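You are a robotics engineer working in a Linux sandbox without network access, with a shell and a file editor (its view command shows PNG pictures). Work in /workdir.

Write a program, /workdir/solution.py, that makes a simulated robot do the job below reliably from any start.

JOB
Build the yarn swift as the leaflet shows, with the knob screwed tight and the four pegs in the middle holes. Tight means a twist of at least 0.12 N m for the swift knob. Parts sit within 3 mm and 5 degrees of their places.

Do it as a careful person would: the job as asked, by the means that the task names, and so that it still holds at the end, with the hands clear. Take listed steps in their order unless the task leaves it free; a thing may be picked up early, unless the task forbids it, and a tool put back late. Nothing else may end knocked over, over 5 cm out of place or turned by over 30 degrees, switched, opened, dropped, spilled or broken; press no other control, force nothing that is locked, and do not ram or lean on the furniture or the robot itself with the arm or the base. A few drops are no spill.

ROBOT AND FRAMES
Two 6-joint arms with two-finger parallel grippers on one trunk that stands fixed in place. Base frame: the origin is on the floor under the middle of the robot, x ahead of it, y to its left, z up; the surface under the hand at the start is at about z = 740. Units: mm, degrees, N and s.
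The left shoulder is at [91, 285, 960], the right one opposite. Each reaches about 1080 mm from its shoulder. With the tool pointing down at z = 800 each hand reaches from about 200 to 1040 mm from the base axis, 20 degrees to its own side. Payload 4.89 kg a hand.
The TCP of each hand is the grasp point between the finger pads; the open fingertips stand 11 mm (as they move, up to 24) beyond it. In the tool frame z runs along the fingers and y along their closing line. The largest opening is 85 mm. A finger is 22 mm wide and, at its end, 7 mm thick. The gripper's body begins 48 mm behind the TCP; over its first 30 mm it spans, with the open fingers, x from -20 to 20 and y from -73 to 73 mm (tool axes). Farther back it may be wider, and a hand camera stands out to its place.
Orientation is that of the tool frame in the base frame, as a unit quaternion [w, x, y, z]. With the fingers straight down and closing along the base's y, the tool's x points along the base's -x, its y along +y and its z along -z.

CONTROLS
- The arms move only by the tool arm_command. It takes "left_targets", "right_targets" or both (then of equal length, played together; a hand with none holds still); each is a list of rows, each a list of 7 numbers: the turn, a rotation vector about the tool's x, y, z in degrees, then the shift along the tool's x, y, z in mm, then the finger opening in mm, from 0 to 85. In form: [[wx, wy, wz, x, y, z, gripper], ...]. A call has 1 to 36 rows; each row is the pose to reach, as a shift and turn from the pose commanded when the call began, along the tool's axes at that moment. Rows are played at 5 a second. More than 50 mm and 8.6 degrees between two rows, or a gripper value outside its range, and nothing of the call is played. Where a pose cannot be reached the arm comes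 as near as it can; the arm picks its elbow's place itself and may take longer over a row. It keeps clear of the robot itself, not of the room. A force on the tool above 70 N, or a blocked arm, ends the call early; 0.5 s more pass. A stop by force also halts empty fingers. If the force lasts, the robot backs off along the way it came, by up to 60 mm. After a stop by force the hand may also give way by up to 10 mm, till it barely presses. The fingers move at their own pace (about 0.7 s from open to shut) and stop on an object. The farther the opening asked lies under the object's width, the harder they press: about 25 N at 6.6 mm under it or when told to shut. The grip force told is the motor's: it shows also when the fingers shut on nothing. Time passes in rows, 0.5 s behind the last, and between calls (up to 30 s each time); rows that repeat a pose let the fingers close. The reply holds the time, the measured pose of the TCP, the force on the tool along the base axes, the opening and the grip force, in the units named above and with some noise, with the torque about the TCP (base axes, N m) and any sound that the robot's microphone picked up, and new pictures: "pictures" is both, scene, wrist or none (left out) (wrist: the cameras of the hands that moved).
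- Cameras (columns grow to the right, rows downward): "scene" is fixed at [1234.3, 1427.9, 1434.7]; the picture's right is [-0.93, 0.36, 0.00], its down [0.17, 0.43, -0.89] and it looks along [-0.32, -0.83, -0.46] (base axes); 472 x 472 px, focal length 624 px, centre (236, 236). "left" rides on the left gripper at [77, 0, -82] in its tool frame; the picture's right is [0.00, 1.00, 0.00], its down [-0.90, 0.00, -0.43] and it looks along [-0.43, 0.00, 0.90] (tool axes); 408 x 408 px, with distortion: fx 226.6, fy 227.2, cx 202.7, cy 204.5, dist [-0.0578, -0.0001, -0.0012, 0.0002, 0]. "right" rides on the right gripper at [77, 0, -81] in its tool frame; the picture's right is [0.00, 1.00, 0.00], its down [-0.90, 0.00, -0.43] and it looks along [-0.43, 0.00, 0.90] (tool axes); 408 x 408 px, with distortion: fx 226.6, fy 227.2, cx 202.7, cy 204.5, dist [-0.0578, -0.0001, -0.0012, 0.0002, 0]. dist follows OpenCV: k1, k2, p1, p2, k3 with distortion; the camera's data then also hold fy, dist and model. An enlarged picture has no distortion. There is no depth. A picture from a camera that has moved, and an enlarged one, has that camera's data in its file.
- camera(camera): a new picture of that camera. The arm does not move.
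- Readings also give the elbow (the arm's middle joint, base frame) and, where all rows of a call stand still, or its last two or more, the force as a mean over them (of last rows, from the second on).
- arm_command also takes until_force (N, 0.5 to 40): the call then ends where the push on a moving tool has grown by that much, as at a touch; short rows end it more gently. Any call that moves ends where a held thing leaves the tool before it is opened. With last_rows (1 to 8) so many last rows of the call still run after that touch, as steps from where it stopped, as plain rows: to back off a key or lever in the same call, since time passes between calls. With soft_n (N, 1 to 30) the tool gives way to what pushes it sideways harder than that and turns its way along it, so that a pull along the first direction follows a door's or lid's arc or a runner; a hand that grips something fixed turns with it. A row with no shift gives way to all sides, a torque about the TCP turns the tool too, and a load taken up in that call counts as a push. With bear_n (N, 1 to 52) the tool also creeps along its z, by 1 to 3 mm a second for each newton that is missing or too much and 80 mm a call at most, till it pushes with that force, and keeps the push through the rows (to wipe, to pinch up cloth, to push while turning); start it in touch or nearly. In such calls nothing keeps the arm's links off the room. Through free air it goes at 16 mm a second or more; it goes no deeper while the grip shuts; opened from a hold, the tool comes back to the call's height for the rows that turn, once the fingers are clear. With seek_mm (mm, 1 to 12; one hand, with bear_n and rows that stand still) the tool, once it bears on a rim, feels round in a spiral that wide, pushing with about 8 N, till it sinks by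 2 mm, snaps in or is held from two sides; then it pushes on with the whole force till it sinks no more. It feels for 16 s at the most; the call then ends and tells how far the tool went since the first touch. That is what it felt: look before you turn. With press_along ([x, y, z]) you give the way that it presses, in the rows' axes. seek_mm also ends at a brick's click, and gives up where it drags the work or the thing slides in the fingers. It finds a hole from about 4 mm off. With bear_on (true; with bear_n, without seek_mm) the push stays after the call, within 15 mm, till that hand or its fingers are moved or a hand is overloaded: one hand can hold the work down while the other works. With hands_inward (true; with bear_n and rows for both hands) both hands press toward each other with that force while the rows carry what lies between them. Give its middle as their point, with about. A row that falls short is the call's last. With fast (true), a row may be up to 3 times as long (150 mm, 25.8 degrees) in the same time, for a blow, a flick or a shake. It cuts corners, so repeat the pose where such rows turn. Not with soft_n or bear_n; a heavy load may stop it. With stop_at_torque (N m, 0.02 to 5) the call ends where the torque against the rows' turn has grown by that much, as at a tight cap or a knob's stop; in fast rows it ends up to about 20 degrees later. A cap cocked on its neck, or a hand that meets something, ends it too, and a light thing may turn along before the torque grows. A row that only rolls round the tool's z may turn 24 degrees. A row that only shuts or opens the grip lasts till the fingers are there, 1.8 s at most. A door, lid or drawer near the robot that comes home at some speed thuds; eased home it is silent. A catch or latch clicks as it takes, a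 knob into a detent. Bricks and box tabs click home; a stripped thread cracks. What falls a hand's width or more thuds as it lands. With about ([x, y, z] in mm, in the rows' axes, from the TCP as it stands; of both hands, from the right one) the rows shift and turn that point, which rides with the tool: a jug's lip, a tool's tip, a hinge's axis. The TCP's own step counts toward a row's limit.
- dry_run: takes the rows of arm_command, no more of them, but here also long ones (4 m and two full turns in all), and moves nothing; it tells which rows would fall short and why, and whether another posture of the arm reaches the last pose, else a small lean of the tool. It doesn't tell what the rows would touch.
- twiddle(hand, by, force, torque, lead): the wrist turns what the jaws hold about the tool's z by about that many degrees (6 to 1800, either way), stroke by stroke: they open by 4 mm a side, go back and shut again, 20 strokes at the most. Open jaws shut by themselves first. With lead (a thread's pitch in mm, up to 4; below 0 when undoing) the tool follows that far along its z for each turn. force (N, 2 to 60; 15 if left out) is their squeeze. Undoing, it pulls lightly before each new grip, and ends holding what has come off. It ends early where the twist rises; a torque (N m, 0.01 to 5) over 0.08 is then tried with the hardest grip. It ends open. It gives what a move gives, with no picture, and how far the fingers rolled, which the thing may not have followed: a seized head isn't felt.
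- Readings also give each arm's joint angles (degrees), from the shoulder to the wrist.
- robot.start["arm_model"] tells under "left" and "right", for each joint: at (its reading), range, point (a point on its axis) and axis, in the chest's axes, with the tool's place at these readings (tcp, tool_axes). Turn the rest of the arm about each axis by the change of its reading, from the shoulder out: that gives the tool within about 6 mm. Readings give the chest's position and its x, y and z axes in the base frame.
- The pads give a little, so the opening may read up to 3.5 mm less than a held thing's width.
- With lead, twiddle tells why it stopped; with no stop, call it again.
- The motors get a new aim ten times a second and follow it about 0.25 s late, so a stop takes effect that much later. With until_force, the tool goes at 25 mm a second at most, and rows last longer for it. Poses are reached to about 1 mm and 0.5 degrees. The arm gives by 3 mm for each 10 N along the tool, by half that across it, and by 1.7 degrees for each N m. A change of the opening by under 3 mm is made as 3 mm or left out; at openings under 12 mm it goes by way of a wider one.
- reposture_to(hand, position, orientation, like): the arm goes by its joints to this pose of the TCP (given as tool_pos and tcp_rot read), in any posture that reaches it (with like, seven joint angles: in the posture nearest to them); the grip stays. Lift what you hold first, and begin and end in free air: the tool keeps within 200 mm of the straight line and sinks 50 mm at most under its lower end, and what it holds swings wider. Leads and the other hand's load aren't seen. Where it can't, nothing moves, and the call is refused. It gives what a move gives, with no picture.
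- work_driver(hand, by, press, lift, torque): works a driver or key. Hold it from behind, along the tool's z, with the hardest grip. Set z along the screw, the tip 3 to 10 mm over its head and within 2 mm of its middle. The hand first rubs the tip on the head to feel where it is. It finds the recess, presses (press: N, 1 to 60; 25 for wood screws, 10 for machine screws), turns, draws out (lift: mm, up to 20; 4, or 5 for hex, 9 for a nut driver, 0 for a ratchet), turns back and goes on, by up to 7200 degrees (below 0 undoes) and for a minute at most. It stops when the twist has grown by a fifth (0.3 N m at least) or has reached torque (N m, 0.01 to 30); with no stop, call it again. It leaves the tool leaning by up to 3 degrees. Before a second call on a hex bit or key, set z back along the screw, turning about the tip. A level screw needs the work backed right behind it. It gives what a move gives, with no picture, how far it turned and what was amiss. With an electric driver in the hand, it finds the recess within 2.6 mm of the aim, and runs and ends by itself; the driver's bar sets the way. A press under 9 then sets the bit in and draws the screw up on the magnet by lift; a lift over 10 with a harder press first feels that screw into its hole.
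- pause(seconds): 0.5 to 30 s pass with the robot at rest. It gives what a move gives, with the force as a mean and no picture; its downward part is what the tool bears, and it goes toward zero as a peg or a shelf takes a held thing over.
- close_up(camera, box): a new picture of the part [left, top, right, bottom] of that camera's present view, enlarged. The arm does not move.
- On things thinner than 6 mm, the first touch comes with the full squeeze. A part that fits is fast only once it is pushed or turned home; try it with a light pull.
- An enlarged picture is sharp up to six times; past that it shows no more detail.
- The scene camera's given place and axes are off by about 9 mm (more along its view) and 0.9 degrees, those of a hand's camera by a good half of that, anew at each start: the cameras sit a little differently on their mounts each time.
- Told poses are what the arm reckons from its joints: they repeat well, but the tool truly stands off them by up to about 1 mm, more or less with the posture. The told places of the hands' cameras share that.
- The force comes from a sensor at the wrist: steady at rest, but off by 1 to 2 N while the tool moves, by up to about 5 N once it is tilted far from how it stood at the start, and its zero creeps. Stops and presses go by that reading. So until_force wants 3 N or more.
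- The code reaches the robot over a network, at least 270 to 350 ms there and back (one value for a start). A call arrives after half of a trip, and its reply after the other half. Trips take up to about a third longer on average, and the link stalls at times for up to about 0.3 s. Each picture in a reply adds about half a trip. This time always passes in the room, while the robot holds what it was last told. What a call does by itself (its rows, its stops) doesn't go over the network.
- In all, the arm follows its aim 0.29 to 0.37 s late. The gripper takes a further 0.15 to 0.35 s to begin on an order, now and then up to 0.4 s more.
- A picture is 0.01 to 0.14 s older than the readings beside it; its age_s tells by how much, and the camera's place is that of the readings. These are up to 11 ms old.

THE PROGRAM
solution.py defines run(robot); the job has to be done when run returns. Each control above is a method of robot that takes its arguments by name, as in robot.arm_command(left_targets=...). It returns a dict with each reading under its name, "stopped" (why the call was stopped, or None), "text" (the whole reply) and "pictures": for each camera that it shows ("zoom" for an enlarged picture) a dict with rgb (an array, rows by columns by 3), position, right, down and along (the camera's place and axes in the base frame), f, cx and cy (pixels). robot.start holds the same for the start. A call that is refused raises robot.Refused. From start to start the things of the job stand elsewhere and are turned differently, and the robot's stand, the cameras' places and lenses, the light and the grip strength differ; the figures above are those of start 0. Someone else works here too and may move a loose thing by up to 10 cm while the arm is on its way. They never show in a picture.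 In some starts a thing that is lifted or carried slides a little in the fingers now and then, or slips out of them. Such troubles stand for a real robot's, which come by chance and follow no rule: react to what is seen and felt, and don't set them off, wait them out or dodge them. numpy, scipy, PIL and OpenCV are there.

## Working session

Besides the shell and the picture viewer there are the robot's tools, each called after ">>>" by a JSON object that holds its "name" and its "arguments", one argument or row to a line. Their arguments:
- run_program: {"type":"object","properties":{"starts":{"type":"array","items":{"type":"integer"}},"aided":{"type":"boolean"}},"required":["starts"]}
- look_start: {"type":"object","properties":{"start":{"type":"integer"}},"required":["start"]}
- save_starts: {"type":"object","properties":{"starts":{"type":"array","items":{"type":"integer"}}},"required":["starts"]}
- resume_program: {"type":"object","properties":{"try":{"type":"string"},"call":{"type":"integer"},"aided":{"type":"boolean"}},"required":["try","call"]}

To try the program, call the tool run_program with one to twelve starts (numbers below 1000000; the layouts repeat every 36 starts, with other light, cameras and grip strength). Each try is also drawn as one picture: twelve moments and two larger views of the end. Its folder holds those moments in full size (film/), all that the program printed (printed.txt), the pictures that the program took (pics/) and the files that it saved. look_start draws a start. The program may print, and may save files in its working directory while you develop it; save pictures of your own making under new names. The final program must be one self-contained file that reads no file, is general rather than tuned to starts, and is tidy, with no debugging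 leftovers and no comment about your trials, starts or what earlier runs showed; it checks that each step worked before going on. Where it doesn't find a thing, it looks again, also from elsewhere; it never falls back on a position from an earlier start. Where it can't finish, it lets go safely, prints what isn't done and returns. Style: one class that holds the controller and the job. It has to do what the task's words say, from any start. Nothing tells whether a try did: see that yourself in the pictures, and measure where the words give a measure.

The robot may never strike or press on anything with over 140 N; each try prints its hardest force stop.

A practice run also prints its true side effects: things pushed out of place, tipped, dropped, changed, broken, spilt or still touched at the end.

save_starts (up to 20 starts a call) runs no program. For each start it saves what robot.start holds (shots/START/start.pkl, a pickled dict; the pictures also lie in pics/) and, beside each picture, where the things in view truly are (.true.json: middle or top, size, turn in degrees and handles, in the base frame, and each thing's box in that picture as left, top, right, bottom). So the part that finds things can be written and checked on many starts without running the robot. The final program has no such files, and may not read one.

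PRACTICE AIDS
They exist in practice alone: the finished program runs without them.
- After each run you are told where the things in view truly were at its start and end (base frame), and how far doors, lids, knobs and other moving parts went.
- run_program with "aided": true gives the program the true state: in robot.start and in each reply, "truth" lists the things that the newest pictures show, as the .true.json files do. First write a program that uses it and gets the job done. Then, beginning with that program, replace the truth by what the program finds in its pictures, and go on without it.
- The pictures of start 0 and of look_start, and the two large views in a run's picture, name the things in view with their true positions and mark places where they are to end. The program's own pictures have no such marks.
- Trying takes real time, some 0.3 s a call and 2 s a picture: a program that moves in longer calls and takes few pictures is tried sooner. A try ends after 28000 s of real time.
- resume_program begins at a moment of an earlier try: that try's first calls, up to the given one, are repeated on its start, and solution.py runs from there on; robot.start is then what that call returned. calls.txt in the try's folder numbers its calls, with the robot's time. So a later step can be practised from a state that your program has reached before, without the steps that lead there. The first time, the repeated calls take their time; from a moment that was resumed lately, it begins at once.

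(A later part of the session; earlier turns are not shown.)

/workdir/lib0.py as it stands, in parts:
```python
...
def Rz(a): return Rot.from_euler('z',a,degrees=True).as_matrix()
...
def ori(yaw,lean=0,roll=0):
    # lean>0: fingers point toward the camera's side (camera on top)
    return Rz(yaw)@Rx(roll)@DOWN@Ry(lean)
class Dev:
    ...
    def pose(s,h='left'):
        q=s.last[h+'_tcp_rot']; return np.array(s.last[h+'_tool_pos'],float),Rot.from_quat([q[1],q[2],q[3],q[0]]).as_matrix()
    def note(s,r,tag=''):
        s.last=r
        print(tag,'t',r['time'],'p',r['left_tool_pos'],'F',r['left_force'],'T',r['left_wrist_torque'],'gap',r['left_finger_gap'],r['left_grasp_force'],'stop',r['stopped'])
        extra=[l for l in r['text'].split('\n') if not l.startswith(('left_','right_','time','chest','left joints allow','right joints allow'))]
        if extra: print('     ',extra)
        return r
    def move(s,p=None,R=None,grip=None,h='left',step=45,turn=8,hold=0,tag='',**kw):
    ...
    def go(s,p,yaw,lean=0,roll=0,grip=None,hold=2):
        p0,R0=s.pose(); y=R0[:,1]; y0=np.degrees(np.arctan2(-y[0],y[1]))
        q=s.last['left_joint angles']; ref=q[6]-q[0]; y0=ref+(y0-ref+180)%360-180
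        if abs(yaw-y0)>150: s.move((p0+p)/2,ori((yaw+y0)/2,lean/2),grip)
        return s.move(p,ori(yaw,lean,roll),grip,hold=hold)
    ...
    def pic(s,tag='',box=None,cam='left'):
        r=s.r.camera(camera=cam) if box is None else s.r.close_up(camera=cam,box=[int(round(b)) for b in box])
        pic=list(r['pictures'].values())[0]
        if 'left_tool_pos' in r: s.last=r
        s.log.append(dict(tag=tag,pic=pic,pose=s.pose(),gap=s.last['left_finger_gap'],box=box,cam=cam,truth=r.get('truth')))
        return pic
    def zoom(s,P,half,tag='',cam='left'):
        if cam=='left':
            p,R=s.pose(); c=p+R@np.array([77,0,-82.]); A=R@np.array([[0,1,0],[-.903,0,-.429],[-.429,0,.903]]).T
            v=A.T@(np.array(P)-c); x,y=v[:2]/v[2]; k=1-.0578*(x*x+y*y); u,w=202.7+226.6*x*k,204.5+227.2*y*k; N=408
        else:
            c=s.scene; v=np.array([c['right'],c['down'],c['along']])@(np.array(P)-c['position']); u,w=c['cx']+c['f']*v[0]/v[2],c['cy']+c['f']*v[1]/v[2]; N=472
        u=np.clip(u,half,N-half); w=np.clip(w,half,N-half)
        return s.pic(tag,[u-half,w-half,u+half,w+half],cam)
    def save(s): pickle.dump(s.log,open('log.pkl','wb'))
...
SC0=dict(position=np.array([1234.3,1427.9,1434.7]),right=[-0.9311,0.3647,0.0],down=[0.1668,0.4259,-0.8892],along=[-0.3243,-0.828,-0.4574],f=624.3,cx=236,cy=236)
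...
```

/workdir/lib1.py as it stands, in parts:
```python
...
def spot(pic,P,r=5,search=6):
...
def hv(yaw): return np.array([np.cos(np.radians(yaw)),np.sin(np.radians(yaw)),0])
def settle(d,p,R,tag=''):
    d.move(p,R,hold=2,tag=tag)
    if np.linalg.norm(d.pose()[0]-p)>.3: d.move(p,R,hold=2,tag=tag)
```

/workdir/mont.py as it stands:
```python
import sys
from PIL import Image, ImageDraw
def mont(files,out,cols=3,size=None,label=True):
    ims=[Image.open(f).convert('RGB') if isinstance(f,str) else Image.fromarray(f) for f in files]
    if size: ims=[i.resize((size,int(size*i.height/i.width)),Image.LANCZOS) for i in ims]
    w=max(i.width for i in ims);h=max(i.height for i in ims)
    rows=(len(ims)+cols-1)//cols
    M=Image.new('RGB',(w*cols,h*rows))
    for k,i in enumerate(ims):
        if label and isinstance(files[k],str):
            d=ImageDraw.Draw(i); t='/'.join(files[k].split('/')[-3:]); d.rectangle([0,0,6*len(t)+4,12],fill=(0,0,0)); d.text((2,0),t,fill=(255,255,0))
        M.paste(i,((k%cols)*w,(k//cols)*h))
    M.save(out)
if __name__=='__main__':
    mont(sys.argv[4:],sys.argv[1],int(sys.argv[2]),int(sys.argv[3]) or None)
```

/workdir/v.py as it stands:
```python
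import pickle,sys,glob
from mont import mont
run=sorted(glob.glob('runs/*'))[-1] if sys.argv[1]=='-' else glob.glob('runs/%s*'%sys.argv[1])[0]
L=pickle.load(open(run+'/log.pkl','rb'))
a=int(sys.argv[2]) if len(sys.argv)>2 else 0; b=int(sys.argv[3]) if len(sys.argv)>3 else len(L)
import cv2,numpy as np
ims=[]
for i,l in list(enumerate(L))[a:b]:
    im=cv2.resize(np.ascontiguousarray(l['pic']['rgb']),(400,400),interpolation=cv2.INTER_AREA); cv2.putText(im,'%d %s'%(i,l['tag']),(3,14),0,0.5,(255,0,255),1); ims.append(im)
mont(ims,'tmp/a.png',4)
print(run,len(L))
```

>>> {"name": "resume_program", "arguments": {
  "try": "012_start0",
  "call": 136
}}

```text
start 0: the program ran to its end; ended at 440 s after 59 calls; force stops 0; side effects: swift peg0 is still touched; picture: runs/013_start0/film.png
truly, at the start (base frame, mm): swift base middle [832.0, 268.0, 780.0], turned -156.0 degrees; nylon bush middle [548.0, 175.0, 767.0], turned -131.0 degrees; swift arm middle [1105.0, 527.0, 758.0], turned -60.0 degrees; swift arm middle [1047.0, 493.0, 758.0], turned -60.0 degrees; brass collar middle [505.0, 125.0, 764.0], turned -131.0 degrees; swift peg middle [606.0, 135.0, 810.0], turned -131.0 degrees; swift peg middle [610.0, 70.0, 810.0], turned -131.0 degrees; swift peg middle [546.0, 65.0, 810.0], turned -131.0 degrees; swift peg middle [550.0, 1.0, 810.0], turned -131.0 degrees; swift knob middle [466.0, 79.0, 771.0], turned -131.0 degrees; swift peg board middle [550.0, 92.0, 750.0], turned -131.0 degrees
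truly, at the end (base frame, mm): swift base middle [832.0, 268.0, 780.0], turned -156.0 degrees; nylon bush middle [833.0, 268.0, 779.0], turned -132.0 degrees; swift arm middle [832.0, 268.0, 795.0], turned -28.0 degrees; swift arm middle [832.0, 268.0, 795.0], turned -119.0 degrees; brass collar middle [832.0, 268.0, 808.0], turned -115.0 degrees; swift peg middle [606.0, 135.0, 948.0], turned -130.0 degrees; swift peg middle [610.0, 70.0, 810.0], turned -131.0 degrees; swift peg middle [546.0, 65.0, 810.0], turned -131.0 degrees; swift peg middle [550.0, 1.0, 810.0], turned -131.0 degrees; swift knob middle [832.0, 268.0, 825.0], turned 111.0 degrees; swift peg board middle [550.0, 92.0, 750.0], turned -131.0 degrees
 t 342.9 p [829.7, 268.1, 959.1] F [0.2, 0.1, 0.1] T [-0.03, 0.03, -0.02] gap 50.0 0.1 stop None
grip t 344.2 p [829.7, 268.1, 959.0] F [0.1, 0.3, 0.2] T [-0.05, 0.01, -0.03] gap 50.0 0.1 stop None
big [ 0.6 -0.8  0. ]; 0 [ 0.5 -0.8  0.1]; grip [ 0.5 -0.8  0.1]; .5 [ 0.  -0.8  0.1]; 0 [ 0.  -0.8  0.1]; 3 [ 0.1 -0.6  0.4]; 3 [ 0.1 -0.7  0. ]; 
26 [-0.2 -0.9  0.3]; 0 [-0.3 -0.7  0.1]; 26 [ 0.  -0.5  0.1]; 8 [ 0.1 -0.6 -0.1]; 8 [-0.2 -0.7  0.2]; 8 [-0.3 -0.7  0. ]; 8 [-0.1 -0.4  0.4]; 
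big [0.  0.  0.4]; 0 [0.1 0.1 0.5]; grip [0.1 0.1 0.5]; .5 [ 0.5 -0.3  0.3]; 0 [ 0.5 -0.3  0.4]; 3 [ 0.5 -0.3  0.7]; 3 [ 0.6 -0.3  0.5]; 
26 [ 0.7 -0.2  0.9]; 0 [ 0.6 -0.2  0.9]; 26 [ 0.3 -0.2  0.4]; 8 [0.5 0.  0.1]; 8 [ 0.5 -0.1  0.5]; 8 [ 0.1 -0.1  0.3]; 8 [ 0.4  0.1 -0.2]; 
big [-0.3 -0.4 -0.3]; 0 [-0.4 -0.4 -0.3]; grip [-0.4 -0.4 -0.3]; .5 [ 0.2 -0.6 -0.2]; 0 [ 0.2 -0.6 -0.1]; 3 [ 0.3 -0.6 -0.1]; 3 [ 0.4 -0.7 -0.1]; 
26 [-0.1 -0.5  0. ]; 0 [-0.1 -0.5 -0.1]; 26 [ 0.2 -0.5 -0.1]; 8 [ 0.2 -0.6 -0.3]; 8 [-0.1 -0.4  0.4]; 8 [ 0.1 -0.4 -0.2]; 8 [-0.3 -0.5  0.4]; 
 t 424.8 p [606.6, 133.2, 960.8] F [0.1, -0.1, 0.6] T [-0.01, 0.02, -0.01] gap 39.6 0.1 stop None
 t 426.5 p [606.6, 135.9, 899.7] F [-0.3, 0.2, 0.3] T [-0.03, -0.03, 0.0] gap 39.6 0.0 stop None
 t 429.1 p [606.4, 134.9, 871.7] F [0.3, 0.1, 1.0] T [-0.04, 0.06, -0.02] gap 39.6 0.2 stop None
 t 430.6 p [606.4, 134.9, 871.8] F [0.2, -0.1, 0.8] T [-0.02, 0.04, -0.01] gap 39.6 0.0 stop None
grip t 432.6 p [605.5, 135.2, 871.9] F [0.0, 0.2, 0.6] T [-0.03, 0.03, 0.0] gap 18.4 24.9 stop None
 t 435.4 p [606.4, 134.6, 880.1] F [-0.2, -0.9, -0.5] T [0.11, -0.02, -0.03] gap 18.4 24.7 stop None
 t 437.3 p [605.1, 134.9, 1010.6] F [0.3, -0.7, -0.2] T [0.06, 0.05, -0.02] gap 18.4 24.2 stop None
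```

```bash
cd /workdir && python3 v.py -; tail -n 1 runs/013_start0/calls.txt
```

```text
runs/013_start0 8
195 439.5 s close_up
```

View /workdir/tmp/a.png

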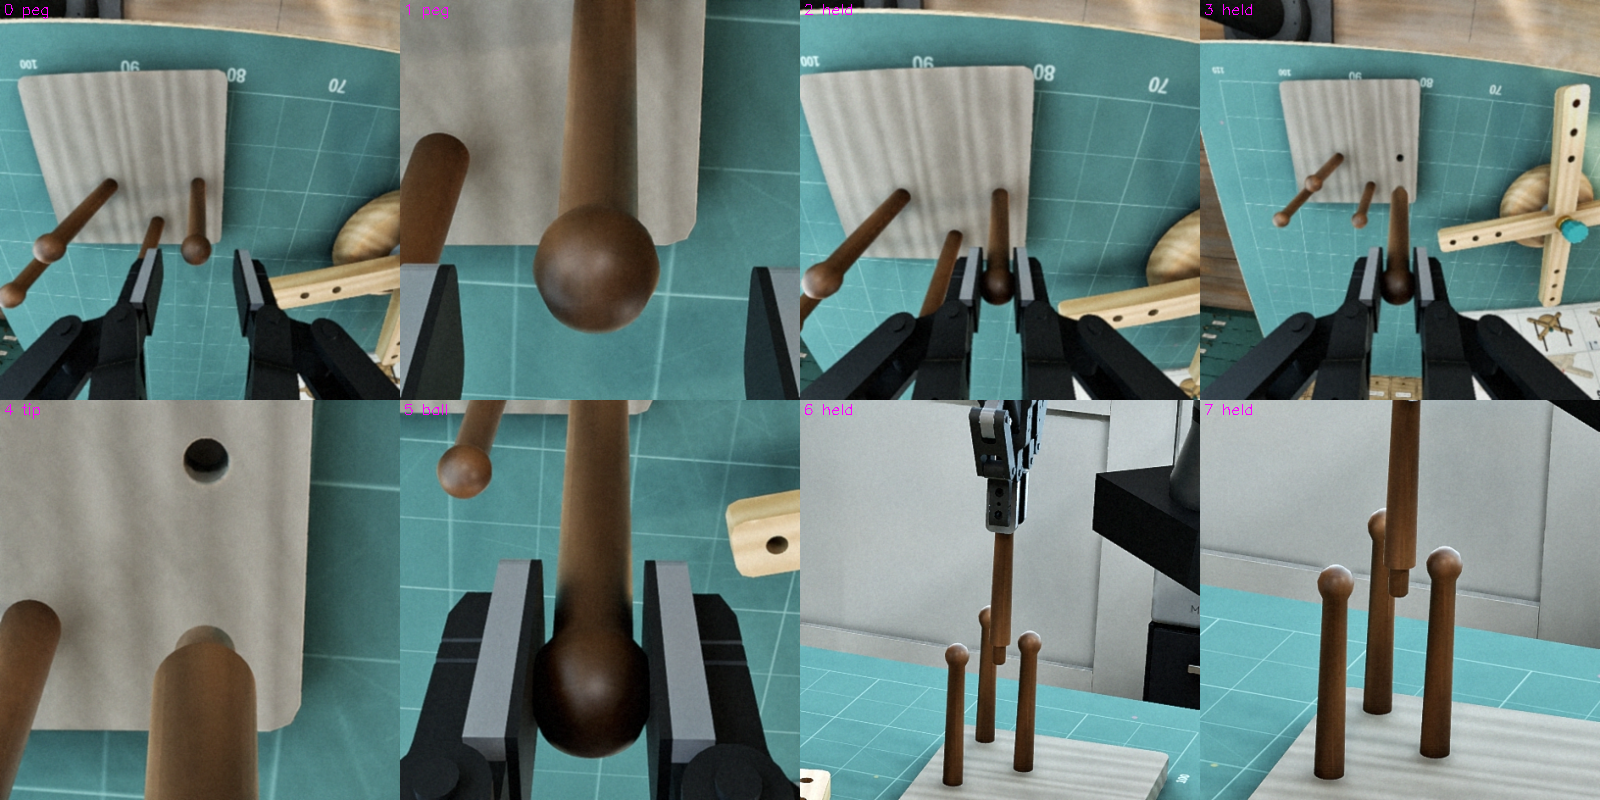

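```bash
cd /workdir; cat > exp.py <<'E'
def run(robot):
    d=Dev(robot); d.scene=SC0
    try:
        R=ori(-41); h=np.r_[SP,804]+135*hv(-118.5)
        d.move(np.r_[h[:2],1010],R); settle(d,np.r_[h[:2],804+128+25],R); p=d.zoom(h+[0,0,12],34,'hole'); h=spot(p,h,4.8,3)[0]; print(h)
        for off in ([0,0],[2,0],[0,2.5]):
            settle(d,np.r_[h[:2]+off,804+128+3],R); d.zoom(h,34,'above'); d.zoom(h+[0,0,10],30,'above','scene')
            d.move(d.pose()[0]-[0,0,26],R,step=2,until_force=4,tag='down'); print('tip z',d.pose()[0][2]-128); d.zoom(h+[0,0,50],50,'down','scene')
            if d.pose()[0][2]-128>790:
                d.note(robot.arm_command(left_targets=[[0,0,0,0,0,0,5]]*8,bear_n=5,seek_mm=4),'seek'); print('tip z',d.pose()[0][2]-128); d.zoom(h+[0,0,50],50,'seek','scene')
            d.move(d.pose()[0]+[0,0,25],R,step=4,tag='up')
    finally: d.save()
E
cat lib0.py lib1.py exp.py > solution.py
```

```text
(no output)
```

>>> {"name": "resume_program", "arguments": {
  "try": "013_start0",
  "call": 195
}}

```text
start 0: the program ran to its end; ended at 477 s after 25 calls; force stops 0; side effects: swift peg0 is still touched; picture: runs/014_start0/film.png
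truly, at the start (base frame, mm): swift base middle [832.0, 268.0, 780.0], turned -156.0 degrees; nylon bush middle [548.0, 175.0, 767.0], turned -131.0 degrees; swift arm middle [1105.0, 527.0, 758.0], turned -60.0 degrees; swift arm middle [1047.0, 493.0, 758.0], turned -60.0 degrees; brass collar middle [505.0, 125.0, 764.0], turned -131.0 degrees; swift peg middle [606.0, 135.0, 810.0], turned -131.0 degrees; swift peg middle [610.0, 70.0, 810.0], turned -131.0 degrees; swift peg middle [546.0, 65.0, 810.0], turned -131.0 degrees; swift peg middle [550.0, 1.0, 810.0], turned -131.0 degrees; swift knob middle [466.0, 79.0, 771.0], turned -131.0 degrees; swift peg board middle [550.0, 92.0, 750.0], turned -131.0 degrees
truly, at the end (base frame, mm): swift base middle [832.0, 268.0, 780.0], turned -156.0 degrees; swift arm middle [832.0, 268.0, 795.0], turned -28.0 degrees; swift arm middle [833.0, 268.0, 795.0], turned -119.0 degrees; brass collar middle [833.0, 268.0, 808.0], turned -115.0 degrees; swift peg middle [768.0, 152.0, 874.0], turned -131.0 degrees; swift peg middle [610.0, 70.0, 810.0], turned -131.0 degrees; swift peg middle [546.0, 65.0, 810.0], turned -131.0 degrees; swift peg middle [550.0, 1.0, 810.0], turned -131.0 degrees; swift knob middle [832.0, 268.0, 825.0], turned 111.0 degrees; swift peg board middle [550.0, 92.0, 750.0], turned -131.0 degrees; yarn swift leaflet middle [1165.0, 102.0, 873.0], turned -127.0 degrees
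1, -0.04] gap 18.4 25.2 stop None
 t 443.1 p [767.8, 149.5, 957.1] F [-0.7, -0.5, -0.5] T [0.06, -0.09, 0.01] gap 18.4 24.6 stop None
 t 444.6 p [768.7, 149.2, 957.2] F [0.2, -0.5, 0.4] T [0.06, 0.04, 0.0] gap 18.4 25.0 stop None
[767.36356736 150.92968979 804.        ]
 t 446.7 p [767.3, 152.1, 934.5] F [0.1, 0.3, -0.4] T [-0.06, 0.02, 0.03] gap 18.4 25.2 stop None
 t 448.2 p [768.0, 150.6, 935.5] F [-0.1, 0.0, -0.6] T [-0.02, -0.01, 0.0] gap 18.4 24.7 stop None
down t 452.9 p [767.5, 150.0, 911.8] F [-0.2, -0.2, 1.3] T [-0.01, 0.0, 0.0] gap 18.4 25.0 stop stopped in row 13 (left hand): the force on the tool changed by as much as was asked; the commanded pose now lies on the row's line, as far along as the tool got
      ["stopped in row 13 (left hand): the force on the tool changed by as much as was asked; the commanded pose now lies on the row's line, as far along as the tool got"]
tip z 783.8
up t 455.7 p [767.5, 150.4, 936.8] F [-0.2, 0.3, -0.3] T [-0.08, -0.02, -0.01] gap 18.4 24.7 stop None
 t 457.2 p [769.8, 150.8, 934.3] F [-0.9, -0.1, 0.0] T [-0.01, -0.1, -0.01] gap 18.4 24.3 stop None
 t 458.7 p [768.7, 151.3, 935.5] F [-0.5, -0.7, 0.0] T [0.11, -0.04, 0.0] gap 18.4 24.5 stop None
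down t 463.6 p [768.9, 150.9, 911.9] F [-0.3, 0.4, 1.4] T [-0.09, -0.03, -0.02] gap 18.4 24.9 stop stopped in row 14 (left hand): the force on the tool changed by as much as was asked; the commanded pose now lies on the row's line, as far along as the tool got
      ["stopped in row 14 (left hand): the force on the tool changed by as much as was asked; the commanded pose now lies on the row's line, as far along as the tool got"]
tip z 783.9
up t 466.4 p [768.8, 150.5, 937.0] F [-0.2, -0.1, -0.2] T [0.0, -0.02, -0.02] gap 18.4 24.4 stop None
 t 467.9 p [767.6, 153.5, 934.5] F [0.1, -0.5, -0.2] T [0.06, 0.01, -0.02] gap 18.4 25.3 stop None
 t 469.4 p [767.6, 153.5, 934.5] F [0.5, -0.6, -0.2] T [0.04, 0.07, -0.02] gap 18.4 24.5 stop None
down t 474.5 p [767.3, 153.3, 911.6] F [0.3, -1.0, -0.2] T [0.08, 0.05, -0.01] gap 18.4 24.9 stop stopped in row 14 (left hand): the force on the tool changed by as much as was asked; the commanded pose now lies on the row's line, as far along as the tool got
      ["stopped in row 14 (left hand): the force on the tool changed by as much as was asked; the commanded pose now lies on the row's line, as far along as the tool got"]
tip z 783.6
up t 477.3 p [767.2, 153.8, 936.0] F [0.2, -0.5, 0.1] T [0.08, 0.03, -0.03] gap 18.4 24.9 stop None
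```

```bash
cd /workdir && python3 v.py -; cut -c1-220 runs/014_start0/printed.txt | grep -v '^above\|^ t' | head -40
```

```text
runs/014_start0 10
[767.36356736 150.92968979 804.        ]
down t 452.9 p [767.5, 150.0, 911.8] F [-0.2, -0.2, 1.3] T [-0.01, 0.0, 0.0] gap 18.4 25.0 stop stopped in row 13 (left hand): the force on the tool changed by as much as was asked; the commanded pose now lies on the row
      ["stopped in row 13 (left hand): the force on the tool changed by as much as was asked; the commanded pose now lies on the row's line, as far along as the tool got"]
tip z 783.8
up t 455.7 p [767.5, 150.4, 936.8] F [-0.2, 0.3, -0.3] T [-0.08, -0.02, -0.01] gap 18.4 24.7 stop None
down t 463.6 p [768.9, 150.9, 911.9] F [-0.3, 0.4, 1.4] T [-0.09, -0.03, -0.02] gap 18.4 24.9 stop stopped in row 14 (left hand): the force on the tool changed by as much as was asked; the commanded pose now lies on the 
      ["stopped in row 14 (left hand): the force on the tool changed by as much as was asked; the commanded pose now lies on the row's line, as far along as the tool got"]
tip z 783.9
up t 466.4 p [768.8, 150.5, 937.0] F [-0.2, -0.1, -0.2] T [0.0, -0.02, -0.02] gap 18.4 24.4 stop None
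down t 474.5 p [767.3, 153.3, 911.6] F [0.3, -1.0, -0.2] T [0.08, 0.05, -0.01] gap 18.4 24.9 stop stopped in row 14 (left hand): the force on the tool changed by as much as was asked; the commanded pose now lies on the r
      ["stopped in row 14 (left hand): the force on the tool changed by as much as was asked; the commanded pose now lies on the row's line, as far along as the tool got"]
tip z 783.6
up t 477.3 p [767.2, 153.8, 936.0] F [0.2, -0.5, 0.1] T [0.08, 0.03, -0.03] gap 18.4 24.9 stop None
```

View /workdir/tmp/a.png

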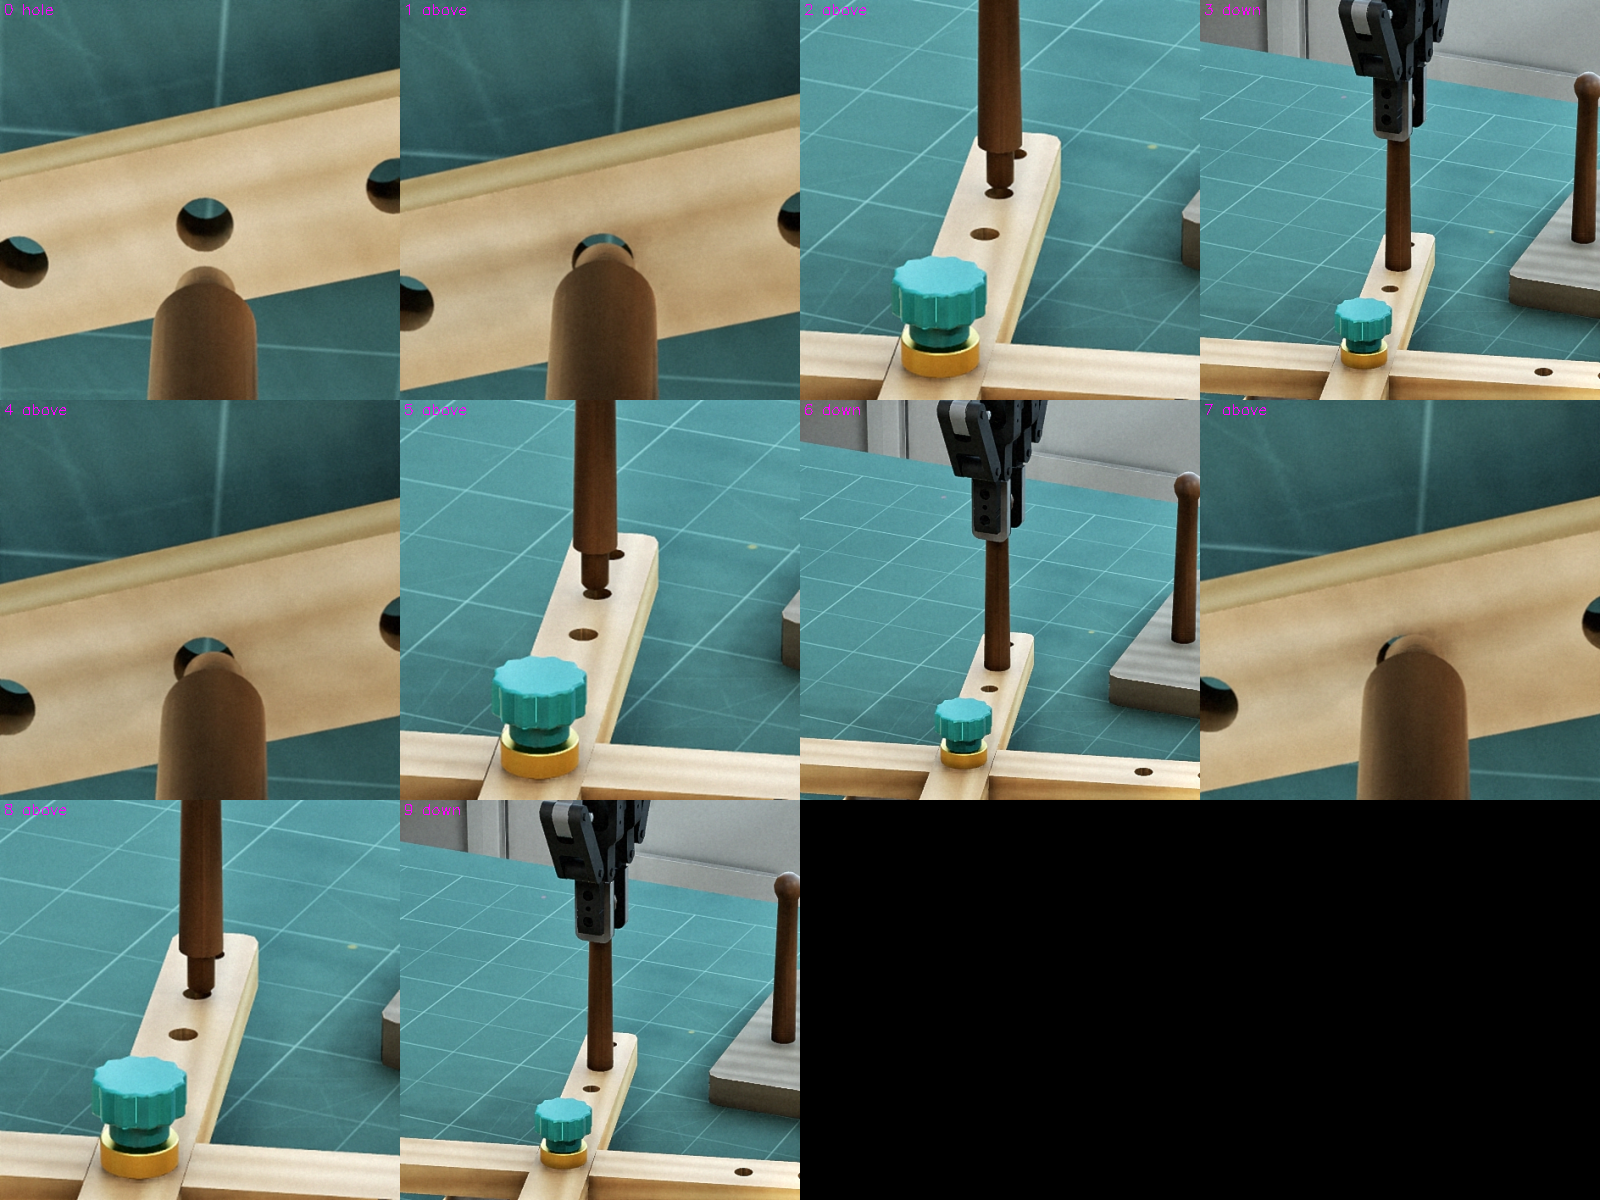

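```bash
cd /workdir && awk '$2>146 && $2<157' runs/011_start0/calls.txt; cat > exp.py <<'E'
def run(robot):
    d=Dev(robot); d.scene=SC0
    q=lambda *a,**k:None
    def note(r,tag=''):
        d.last=r
        if tag in('down','seek'): print(tag,r['time'],r['left_tool_pos'],r['left_force'],r['left_finger_gap'],[l[:150] for l in r['text'].split('\n') if not l.startswith(('left_','right_','time','chest','left joints allow','right joints allow','stopped in row'))])
        return r
    d.note=note
    try:
        R=ori(-41)
        for off in ([0,0],[.6,0],[-.6,0],[0,.6],[0,-.6],[1.5,0],[0,-1.5],[2.5,2]):
            print(off)
            settle(d,np.r_[SP+off,847.5],R)
            d.move(d.pose()[0]-[0,0,22],R,step=2,until_force=4,tag='down')
            if d.pose()[0][2]>835:
                d.note(robot.arm_command(left_targets=[[0,0,0,0,0,0,0]]*8,bear_n=6,seek_mm=4),'seek'); d.zoom(np.r_[SP,815],40,'seek','scene')
            d.move(np.r_[d.pose()[0][:2],850],R,step=4,tag='up')
        d.zoom(d.pose()[0]+[0,0,-16],60,'held')
    finally: d.save()
E
cat lib0.py lib1.py exp.py > solution.py
```

```text
103 147.8 s arm_command
104 149.5 s arm_command
105 151.1 s arm_command
106 151.4 s camera
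107 151.9 s close_up
108 153.9 s arm_command
109 154.4 s close_up
110 156.2 s arm_command
```

>>> {"name": "resume_program", "arguments": {
  "try": "011_start0",
  "call": 105
}}

```text
start 0: the program ran to its end; ended at 252 s after 48 calls; force stops 0; side effects: swift collar is still touched; picture: runs/015_start0/film.png
truly, at the start (base frame, mm): swift base middle [832.0, 268.0, 780.0], turned -156.0 degrees; nylon bush middle [548.0, 175.0, 767.0], turned -131.0 degrees; swift arm middle [1105.0, 527.0, 758.0], turned -60.0 degrees; swift arm middle [1047.0, 493.0, 758.0], turned -60.0 degrees; brass collar middle [505.0, 125.0, 764.0], turned -131.0 degrees; swift peg middle [606.0, 135.0, 810.0], turned -131.0 degrees; swift peg middle [610.0, 70.0, 810.0], turned -131.0 degrees; swift peg middle [546.0, 65.0, 810.0], turned -131.0 degrees; swift peg middle [550.0, 1.0, 810.0], turned -131.0 degrees; swift knob middle [466.0, 79.0, 771.0], turned -131.0 degrees; swift peg board middle [550.0, 92.0, 750.0], turned -131.0 degrees
truly, at the end (base frame, mm): swift base middle [832.0, 268.0, 780.0], turned -156.0 degrees; nylon bush middle [833.0, 268.0, 779.0], turned -132.0 degrees; swift arm middle [832.0, 268.0, 795.0], turned -28.0 degrees; swift arm middle [832.0, 268.0, 795.0], turned -118.0 degrees; brass collar middle [832.0, 268.0, 831.0], turned -130.0 degrees; swift peg middle [606.0, 135.0, 810.0], turned -131.0 degrees; swift peg middle [610.0, 70.0, 810.0], turned -131.0 degrees; swift peg middle [546.0, 65.0, 810.0], turned -131.0 degrees; swift peg middle [550.0, 1.0, 810.0], turned -131.0 degrees; swift knob middle [466.0, 79.0, 771.0], turned -131.0 degrees; swift peg board middle [550.0, 92.0, 750.0], turned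 -131.0 degrees; swift arm board middle [1075.0, 511.0, 745.0], turned -150.0 degrees; yarn swift leaflet middle [1165.0, 102.0, 873.0], turned -127.0 degrees
[0, 0]
down 154.3 [832.1, 269.1, 844.5] [-0.7, 0.3, 0.3] 26.0 []
seek 159.5 [830.9, 269.9, 828.1] [-0.1, 0.1, 0.5] 26.0 ['the left tool went since the first touch: [-0.9, 0.6, -16.2]']
[0.6, 0]
down 166.9 [833.0, 268.9, 844.4] [-1.4, -0.3, 0.4] 26.0 []
seek 172.2 [830.9, 269.3, 827.9] [0.2, -0.2, 0.5] 26.0 ['the left tool went since the first touch: [-1.8, 0.2, -16.3]']
[-0.6, 0]
down 179.7 [831.8, 268.3, 843.2] [0.0, 0.6, 0.3] 26.0 []
seek 183.6 [831.1, 269.1, 828.0] [0.4, 0.3, 0.8] 26.0 ['the left tool went since the first touch: [-0.6, 0.2, -15.0]']
[0, 0.6]
down 190.8 [832.8, 269.1, 843.9] [-1.1, -0.5, 1.2] 26.0 []
seek 196.1 [831.4, 269.6, 827.6] [-0.4, -0.6, 0.9] 26.0 ['the left tool went since the first touch: [-1.5, 0.5, -16.1]']
[0, -0.6]
down 203.7 [832.3, 268.2, 843.6] [-0.9, 0.3, -0.4] 26.0 []
seek 208.8 [831.3, 268.8, 827.6] [-0.1, 0.4, 1.7] 26.0 ['the left tool went since the first touch: [-1.0, 0.5, -15.6]']
[1.5, 0]
down 216.1 [833.8, 268.1, 844.0] [-0.7, -0.1, 0.5] 26.0 []
seek 220.9 [831.4, 269.0, 827.7] [-0.3, 0.1, 0.2] 26.0 ['the left tool went since the first touch: [-2.4, 1.2, -16.3]']
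[0, -1.5]
down 228.2 [833.6, 267.2, 843.7] [-0.3, -0.1, -0.1] 26.0 []
seek 233.4 [831.1, 268.7, 827.6] [0.4, 0.8, -0.1] 26.0 ['the left tool went since the first touch: [-2.4, 1.4, -16.0]']
[2.5, 2]
down 240.9 [835.8, 270.4, 844.0] [-0.2, -0.5, 1.1] 26.0 []
seek 249.0 [831.5, 269.4, 827.7] [0.0, 0.2, 1.1] 26.0 ['the left tool went since the first touch: [-4.2, -1.1, -16.1]']
```

```bash
cd /workdir && python3 v.py -; cut -c1-320 runs/015_start0/printed.txt | head -40
```

```text
runs/015_start0 9
[0, 0]
down 154.3 [832.1, 269.1, 844.5] [-0.7, 0.3, 0.3] 26.0 []
seek 159.5 [830.9, 269.9, 828.1] [-0.1, 0.1, 0.5] 26.0 ['the left tool went since the first touch: [-0.9, 0.6, -16.2]']
[0.6, 0]
down 166.9 [833.0, 268.9, 844.4] [-1.4, -0.3, 0.4] 26.0 []
seek 172.2 [830.9, 269.3, 827.9] [0.2, -0.2, 0.5] 26.0 ['the left tool went since the first touch: [-1.8, 0.2, -16.3]']
[-0.6, 0]
down 179.7 [831.8, 268.3, 843.2] [0.0, 0.6, 0.3] 26.0 []
seek 183.6 [831.1, 269.1, 828.0] [0.4, 0.3, 0.8] 26.0 ['the left tool went since the first touch: [-0.6, 0.2, -15.0]']
[0, 0.6]
down 190.8 [832.8, 269.1, 843.9] [-1.1, -0.5, 1.2] 26.0 []
seek 196.1 [831.4, 269.6, 827.6] [-0.4, -0.6, 0.9] 26.0 ['the left tool went since the first touch: [-1.5, 0.5, -16.1]']
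[0, -0.6]
down 203.7 [832.3, 268.2, 843.6] [-0.9, 0.3, -0.4] 26.0 []
seek 208.8 [831.3, 268.8, 827.6] [-0.1, 0.4, 1.7] 26.0 ['the left tool went since the first touch: [-1.0, 0.5, -15.6]']
[1.5, 0]
down 216.1 [833.8, 268.1, 844.0] [-0.7, -0.1, 0.5] 26.0 []
seek 220.9 [831.4, 269.0, 827.7] [-0.3, 0.1, 0.2] 26.0 ['the left tool went since the first touch: [-2.4, 1.2, -16.3]']
[0, -1.5]
down 228.2 [833.6, 267.2, 843.7] [-0.3, -0.1, -0.1] 26.0 []
seek 233.4 [831.1, 268.7, 827.6] [0.4, 0.8, -0.1] 26.0 ['the left tool went since the first touch: [-2.4, 1.4, -16.0]']
[2.5, 2]
down 240.9 [835.8, 270.4, 844.0] [-0.2, -0.5, 1.1] 26.0 []
seek 249.0 [831.5, 269.4, 827.7] [0.0, 0.2, 1.1] 26.0 ['the left tool went since the first touch: [-4.2, -1.1, -16.1]']
```

```bash
cd /workdir && awk '$2>114 && $2<124' runs/010_start0/calls.txt; awk '$2>175 && $2<183' runs/011_start0/calls.txt; cat >> lib1.py <<'E'
def quiet(d,tags):
    def note(r,tag=''):
        d.last=r
        if tag in tags: print(tag,r['time'],r['left_tool_pos'],r['left_force'],r['left_finger_gap'],[l[:150] for l in r['text'].split('\n') if not l.startswith(('left_','right_','time','chest','left joints allow','right joints allow','stopped in row'))])
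        return r
    d.note=note
E
cat > exp.py <<'E'
def run(robot):
    d=Dev(robot); d.scene=SC0; quiet(d,('down','seek','on'))
    try:
        p0,R=d.pose()
        for off,dy in (([1,0],0),([0,-1.5],0),([2,2],0),([0,0],1),([0,0],-2)):
            print(off,dy); R2=Rz(dy)@R; c=np.r_[SP,0]; p=c+Rz(dy)@(p0-c)
            settle(d,p+np.r_[off,3.5],R2)
            d.move(d.pose()[0]-[0,0,45],R2,step=3,until_force=4,tag='down')
            if d.pose()[0][2]>815:
                d.note(robot.arm_command(left_targets=[[0,0,0,0,0,0,0]]*8,bear_n=5,seek_mm=4,press_along=[float(x) for x in -R2[2]]),'seek'); d.zoom(np.r_[SP,815],70,'seek','scene')
            d.move(np.r_[d.pose()[0][:2],852],R2,step=4,tag='up'); d.pic('up')
    finally: d.save()
E
cat lib0.py lib1.py exp.py > solution.py
```

```text
79 114.7 s arm_command
80 116.4 s arm_command
81 118.0 s arm_command
82 118.3 s camera
83 118.8 s close_up
84 119.2 s close_up
85 123.0 s arm_command
86 123.3 s camera
87 123.8 s close_up
123 175.9 s arm_command
124 177.7 s arm_command
125 179.2 s arm_command
126 179.5 s camera
127 180.0 s close_up
128 181.8 s arm_command
129 182.1 s close_up
```

>>> {"name": "resume_program", "arguments": {
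  "try": "010_start0",
  "call": 81
}}

```text
start 0: the program ran to its end; ended at 213 s after 33 calls; force stops 0; side effects: swift arm1 is still touched; picture: runs/016_start0/film.png
truly, at the start (base frame, mm): swift base middle [832.0, 268.0, 780.0], turned -156.0 degrees; nylon bush middle [548.0, 175.0, 767.0], turned -131.0 degrees; swift arm middle [1105.0, 527.0, 758.0], turned -60.0 degrees; swift arm middle [1047.0, 493.0, 758.0], turned -60.0 degrees; brass collar middle [505.0, 125.0, 764.0], turned -131.0 degrees; swift peg middle [606.0, 135.0, 810.0], turned -131.0 degrees; swift peg middle [610.0, 70.0, 810.0], turned -131.0 degrees; swift peg middle [546.0, 65.0, 810.0], turned -131.0 degrees; swift peg middle [550.0, 1.0, 810.0], turned -131.0 degrees; swift knob middle [466.0, 79.0, 771.0], turned -131.0 degrees; swift peg board middle [550.0, 92.0, 750.0], turned -131.0 degrees
truly, at the end (base frame, mm): swift base middle [832.0, 267.0, 780.0], turned -154.0 degrees; nylon bush middle [832.0, 267.0, 779.0], turned -131.0 degrees; swift arm middle [832.0, 266.0, 795.0], turned -29.0 degrees; swift arm middle [832.0, 267.0, 836.0], turned -121.0 degrees; brass collar middle [505.0, 125.0, 764.0], turned -131.0 degrees; swift peg middle [606.0, 135.0, 810.0], turned -131.0 degrees; swift peg middle [610.0, 70.0, 810.0], turned -131.0 degrees; swift peg middle [546.0, 65.0, 810.0], turned -131.0 degrees; swift peg middle [550.0, 1.0, 810.0], turned -131.0 degrees; swift knob middle [466.0, 79.0, 771.0], turned -131.0 degrees; swift arm board middle [1075.0, 511.0, 745.0], turned -150.0 degrees; yarn swift leaflet middle [1165.0, 102.0, 873.0], turned -127.0 degrees; swift peg board middle [550.0, 92.0, 750.0], turned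 -131.0 degrees
[1, 0] 0
down 123.2 [858.1, 314.1, 836.7] [0.3, 0.4, -0.7] 32.0 []
seek 143.3 [855.4, 315.0, 812.3] [3.3, -1.5, -0.8] 32.0 ['the left tool went since the first touch: [-2.2, 0.5, -0.4]']
[0, -1.5] 0
down 153.2 [857.1, 313.4, 828.6] [1.4, 0.1, -1.5] 32.0 []
seek 166.9 [860.0, 312.8, 811.4] [0.5, 0.4, 1.0] 32.0 ['the left tool went since the first touch: [3.0, -0.4, -1.0]']
[2, 2] 0
down 176.4 [858.0, 315.4, 835.8] [0.0, 0.5, 0.1] 32.0 []
seek 182.7 [858.0, 314.4, 810.7] [0.7, 0.9, 1.2] 32.0 ['the left tool went since the first touch: [0.0, -1.5, -24.5]']
[0, 0] 1
down 193.7 [856.8, 314.6, 811.3] [1.5, 0.0, 1.0] 32.0 []
[0, 0] -2
down 202.8 [859.1, 314.1, 835.2] [1.3, 0.7, -0.7] 32.0 []
seek 208.6 [858.6, 313.7, 810.4] [0.7, 0.6, 2.3] 32.0 ['the left tool went since the first touch: [-0.9, 0.3, -16.3]']
```

```bash
cd /workdir && python3 v.py -
```

```text
runs/016_start0 9
```

View /workdir/tmp/a.png

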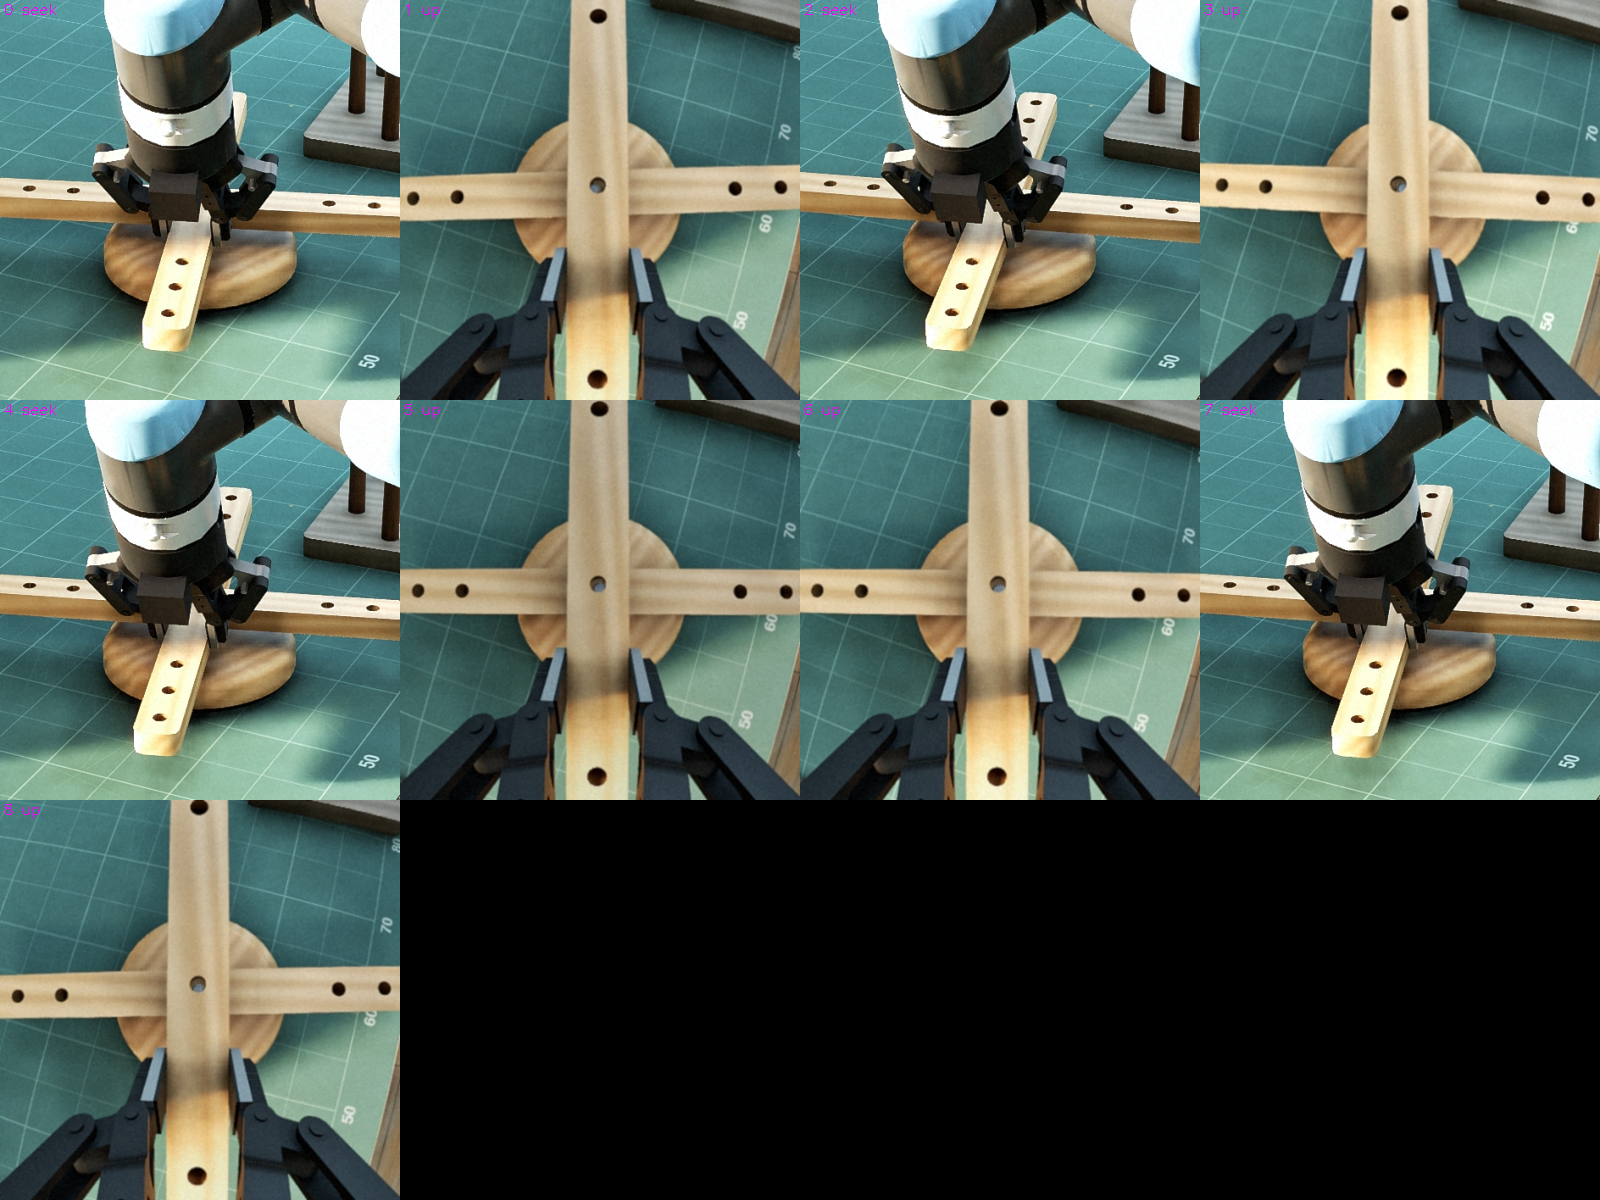

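```bash
cd /workdir && cat > exp.py <<'E'
def run(robot):
    d=Dev(robot); d.scene=SC0; quiet(d,('down','seek','turn','pull','back'))
    try:
        for off in ([0,0],[1.2,0],[0,-2],[3,0]):
            print(off); R=ori(60)
            d.go(np.r_[SP,860],60); settle(d,np.r_[SP+off,853.5],R)
            d.move(d.pose()[0]-[0,0,10],R,step=1,until_force=4,tag='down'); d.zoom(np.r_[SP,820],30,'down','scene')
            d.note(robot.arm_command(left_targets=[[0,0,15*k,0,0,0,0] for k in range(1,15)],bear_n=4),'turn'); d.zoom(np.r_[SP,820],30,'turn','scene')
            d.note(robot.arm_command(left_targets=[[0,0,0,0,0,-.7*k,0] for k in range(1,9)],until_force=3),'pull'); print(d.last['stopped']); d.zoom(np.r_[SP,820],30,'pull','scene')
            d.note(robot.arm_command(left_targets=[[0,0,-15*k,0,0,-k*1.25/24,0] for k in range(1,17)]),'back')
            d.move(d.pose()[0]+[0,0,8],step=1,until_force=3,tag='pull'); print(d.last['stopped'])
    finally: d.save()
E
cat lib0.py lib1.py exp.py > solution.py
```

```text
(no output)
```

>>> {"name": "resume_program", "arguments": {
  "try": "011_start0",
  "call": 125
}}

```text
start 0: the program ran to its end; ended at 266 s after 44 calls; force stops 0; side effects: swift knob is still touched; picture: runs/017_start0/film.png
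truly, at the start (base frame, mm): swift base middle [832.0, 268.0, 780.0], turned -156.0 degrees; nylon bush middle [548.0, 175.0, 767.0], turned -131.0 degrees; swift arm middle [1105.0, 527.0, 758.0], turned -60.0 degrees; swift arm middle [1047.0, 493.0, 758.0], turned -60.0 degrees; brass collar middle [505.0, 125.0, 764.0], turned -131.0 degrees; swift peg middle [606.0, 135.0, 810.0], turned -131.0 degrees; swift peg middle [610.0, 70.0, 810.0], turned -131.0 degrees; swift peg middle [546.0, 65.0, 810.0], turned -131.0 degrees; swift peg middle [550.0, 1.0, 810.0], turned -131.0 degrees; swift knob middle [466.0, 79.0, 771.0], turned -131.0 degrees; swift peg board middle [550.0, 92.0, 750.0], turned -131.0 degrees
truly, at the end (base frame, mm): swift base middle [833.0, 268.0, 780.0], turned -156.0 degrees; nylon bush middle [832.0, 267.0, 779.0], turned -132.0 degrees; swift arm middle [832.0, 267.0, 795.0], turned -29.0 degrees; swift arm middle [832.0, 267.0, 795.0], turned -119.0 degrees; brass collar middle [833.0, 268.0, 808.0], turned -115.0 degrees; swift peg middle [606.0, 135.0, 810.0], turned -131.0 degrees; swift peg middle [610.0, 70.0, 810.0], turned -131.0 degrees; swift peg middle [546.0, 65.0, 810.0], turned -131.0 degrees; swift peg middle [550.0, 1.0, 810.0], turned -131.0 degrees; swift knob middle [836.0, 268.0, 844.0], turned -1.0 degrees; swift peg board middle [550.0, 92.0, 750.0], turned -131.0 degrees; swift arm board middle [1075.0, 511.0, 745.0], turned -150.0 degrees; yarn swift leaflet middle [1165.0, 102.0, 873.0], turned -127.0 degrees
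[0, 0]
down 187.9 [832.3, 269.0, 849.8] [0.9, 2.1, 0.3] 32.0 []
turn 192.1 [831.8, 268.1, 848.9] [-0.5, 0.9, 4.2] 32.0 []
pull 194.6 [831.8, 268.1, 848.9] [0.3, 0.2, -0.6] 32.0 []
stopped in row 6 (left hand): the force on the tool changed by as much as was asked; the commanded pose now lies on the row's line, as far along as the tool got
back 199.2 [832.1, 268.7, 849.9] [-0.3, 0.7, 0.3] 32.0 []
pull 201.8 [832.1, 268.7, 857.6] [0.3, -0.2, -0.1] 32.0 []
None
[1.2, 0]
down 208.7 [833.7, 268.2, 852.1] [0.2, -0.3, 0.4] 32.0 []
turn 212.9 [832.7, 267.7, 848.7] [-2.0, -1.3, 2.5] 32.0 []
pull 215.1 [832.7, 267.7, 848.7] [-0.3, 0.1, 0.2] 32.0 []
stopped in row 5 (left hand): the force on the tool changed by as much as was asked; the commanded pose now lies on the row's line, as far along as the tool got
back 219.8 [833.6, 268.6, 849.1] [-0.2, -0.4, -0.3] 32.0 []
pull 222.5 [833.4, 268.7, 857.2] [-0.2, 0.4, -0.5] 32.0 []
None
[0, -2]
down 229.5 [832.9, 267.6, 850.3] [0.4, 0.5, -0.6] 32.0 []
turn 233.8 [832.5, 267.9, 848.5] [-0.2, 3.1, 2.0] 32.0 []
pull 236.2 [832.5, 267.9, 848.5] [-0.4, 0.8, 0.4] 32.0 []
stopped in row 5 (left hand): the force on the tool changed by as much as was asked; the commanded pose now lies on the row's line, as far along as the tool got
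back 240.8 [832.5, 267.5, 849.4] [0.7, 2.2, 0.0] 32.0 []
pull 243.4 [832.5, 267.4, 857.3] [0.0, 0.5, -0.3] 32.0 []
None
[3, 0]
down 251.1 [836.1, 268.1, 849.2] [-0.5, 0.3, 1.0] 32.0 []
turn 255.3 [836.2, 267.9, 849.3] [-0.2, -0.2, 3.9] 32.0 []
pull 258.3 [835.7, 268.3, 853.2] [0.6, -0.4, 0.3] 32.0 []
None
back 263.0 [835.8, 268.6, 853.4] [0.5, -0.3, -0.3] 32.0 []
pull 265.5 [836.0, 268.6, 861.6] [0.3, -0.7, -0.5] 32.0 []
None
```

```bash
cd /workdir && python3 v.py -; cut -c1-130 runs/017_start0/printed.txt | head -16
```

```text
runs/017_start0 12
[0, 0]
down 187.9 [832.3, 269.0, 849.8] [0.9, 2.1, 0.3] 32.0 []
turn 192.1 [831.8, 268.1, 848.9] [-0.5, 0.9, 4.2] 32.0 []
pull 194.6 [831.8, 268.1, 848.9] [0.3, 0.2, -0.6] 32.0 []
stopped in row 6 (left hand): the force on the tool changed by as much as was asked; the commanded pose now lies on the row's line
back 199.2 [832.1, 268.7, 849.9] [-0.3, 0.7, 0.3] 32.0 []
pull 201.8 [832.1, 268.7, 857.6] [0.3, -0.2, -0.1] 32.0 []
None
[1.2, 0]
down 208.7 [833.7, 268.2, 852.1] [0.2, -0.3, 0.4] 32.0 []
turn 212.9 [832.7, 267.7, 848.7] [-2.0, -1.3, 2.5] 32.0 []
pull 215.1 [832.7, 267.7, 848.7] [-0.3, 0.1, 0.2] 32.0 []
stopped in row 5 (left hand): the force on the tool changed by as much as was asked; the commanded pose now lies on the row's line
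back 219.8 [833.6, 268.6, 849.1] [-0.2, -0.4, -0.3] 32.0 []
pull 222.5 [833.4, 268.7, 857.2] [-0.2, 0.4, -0.5] 32.0 []
None
```

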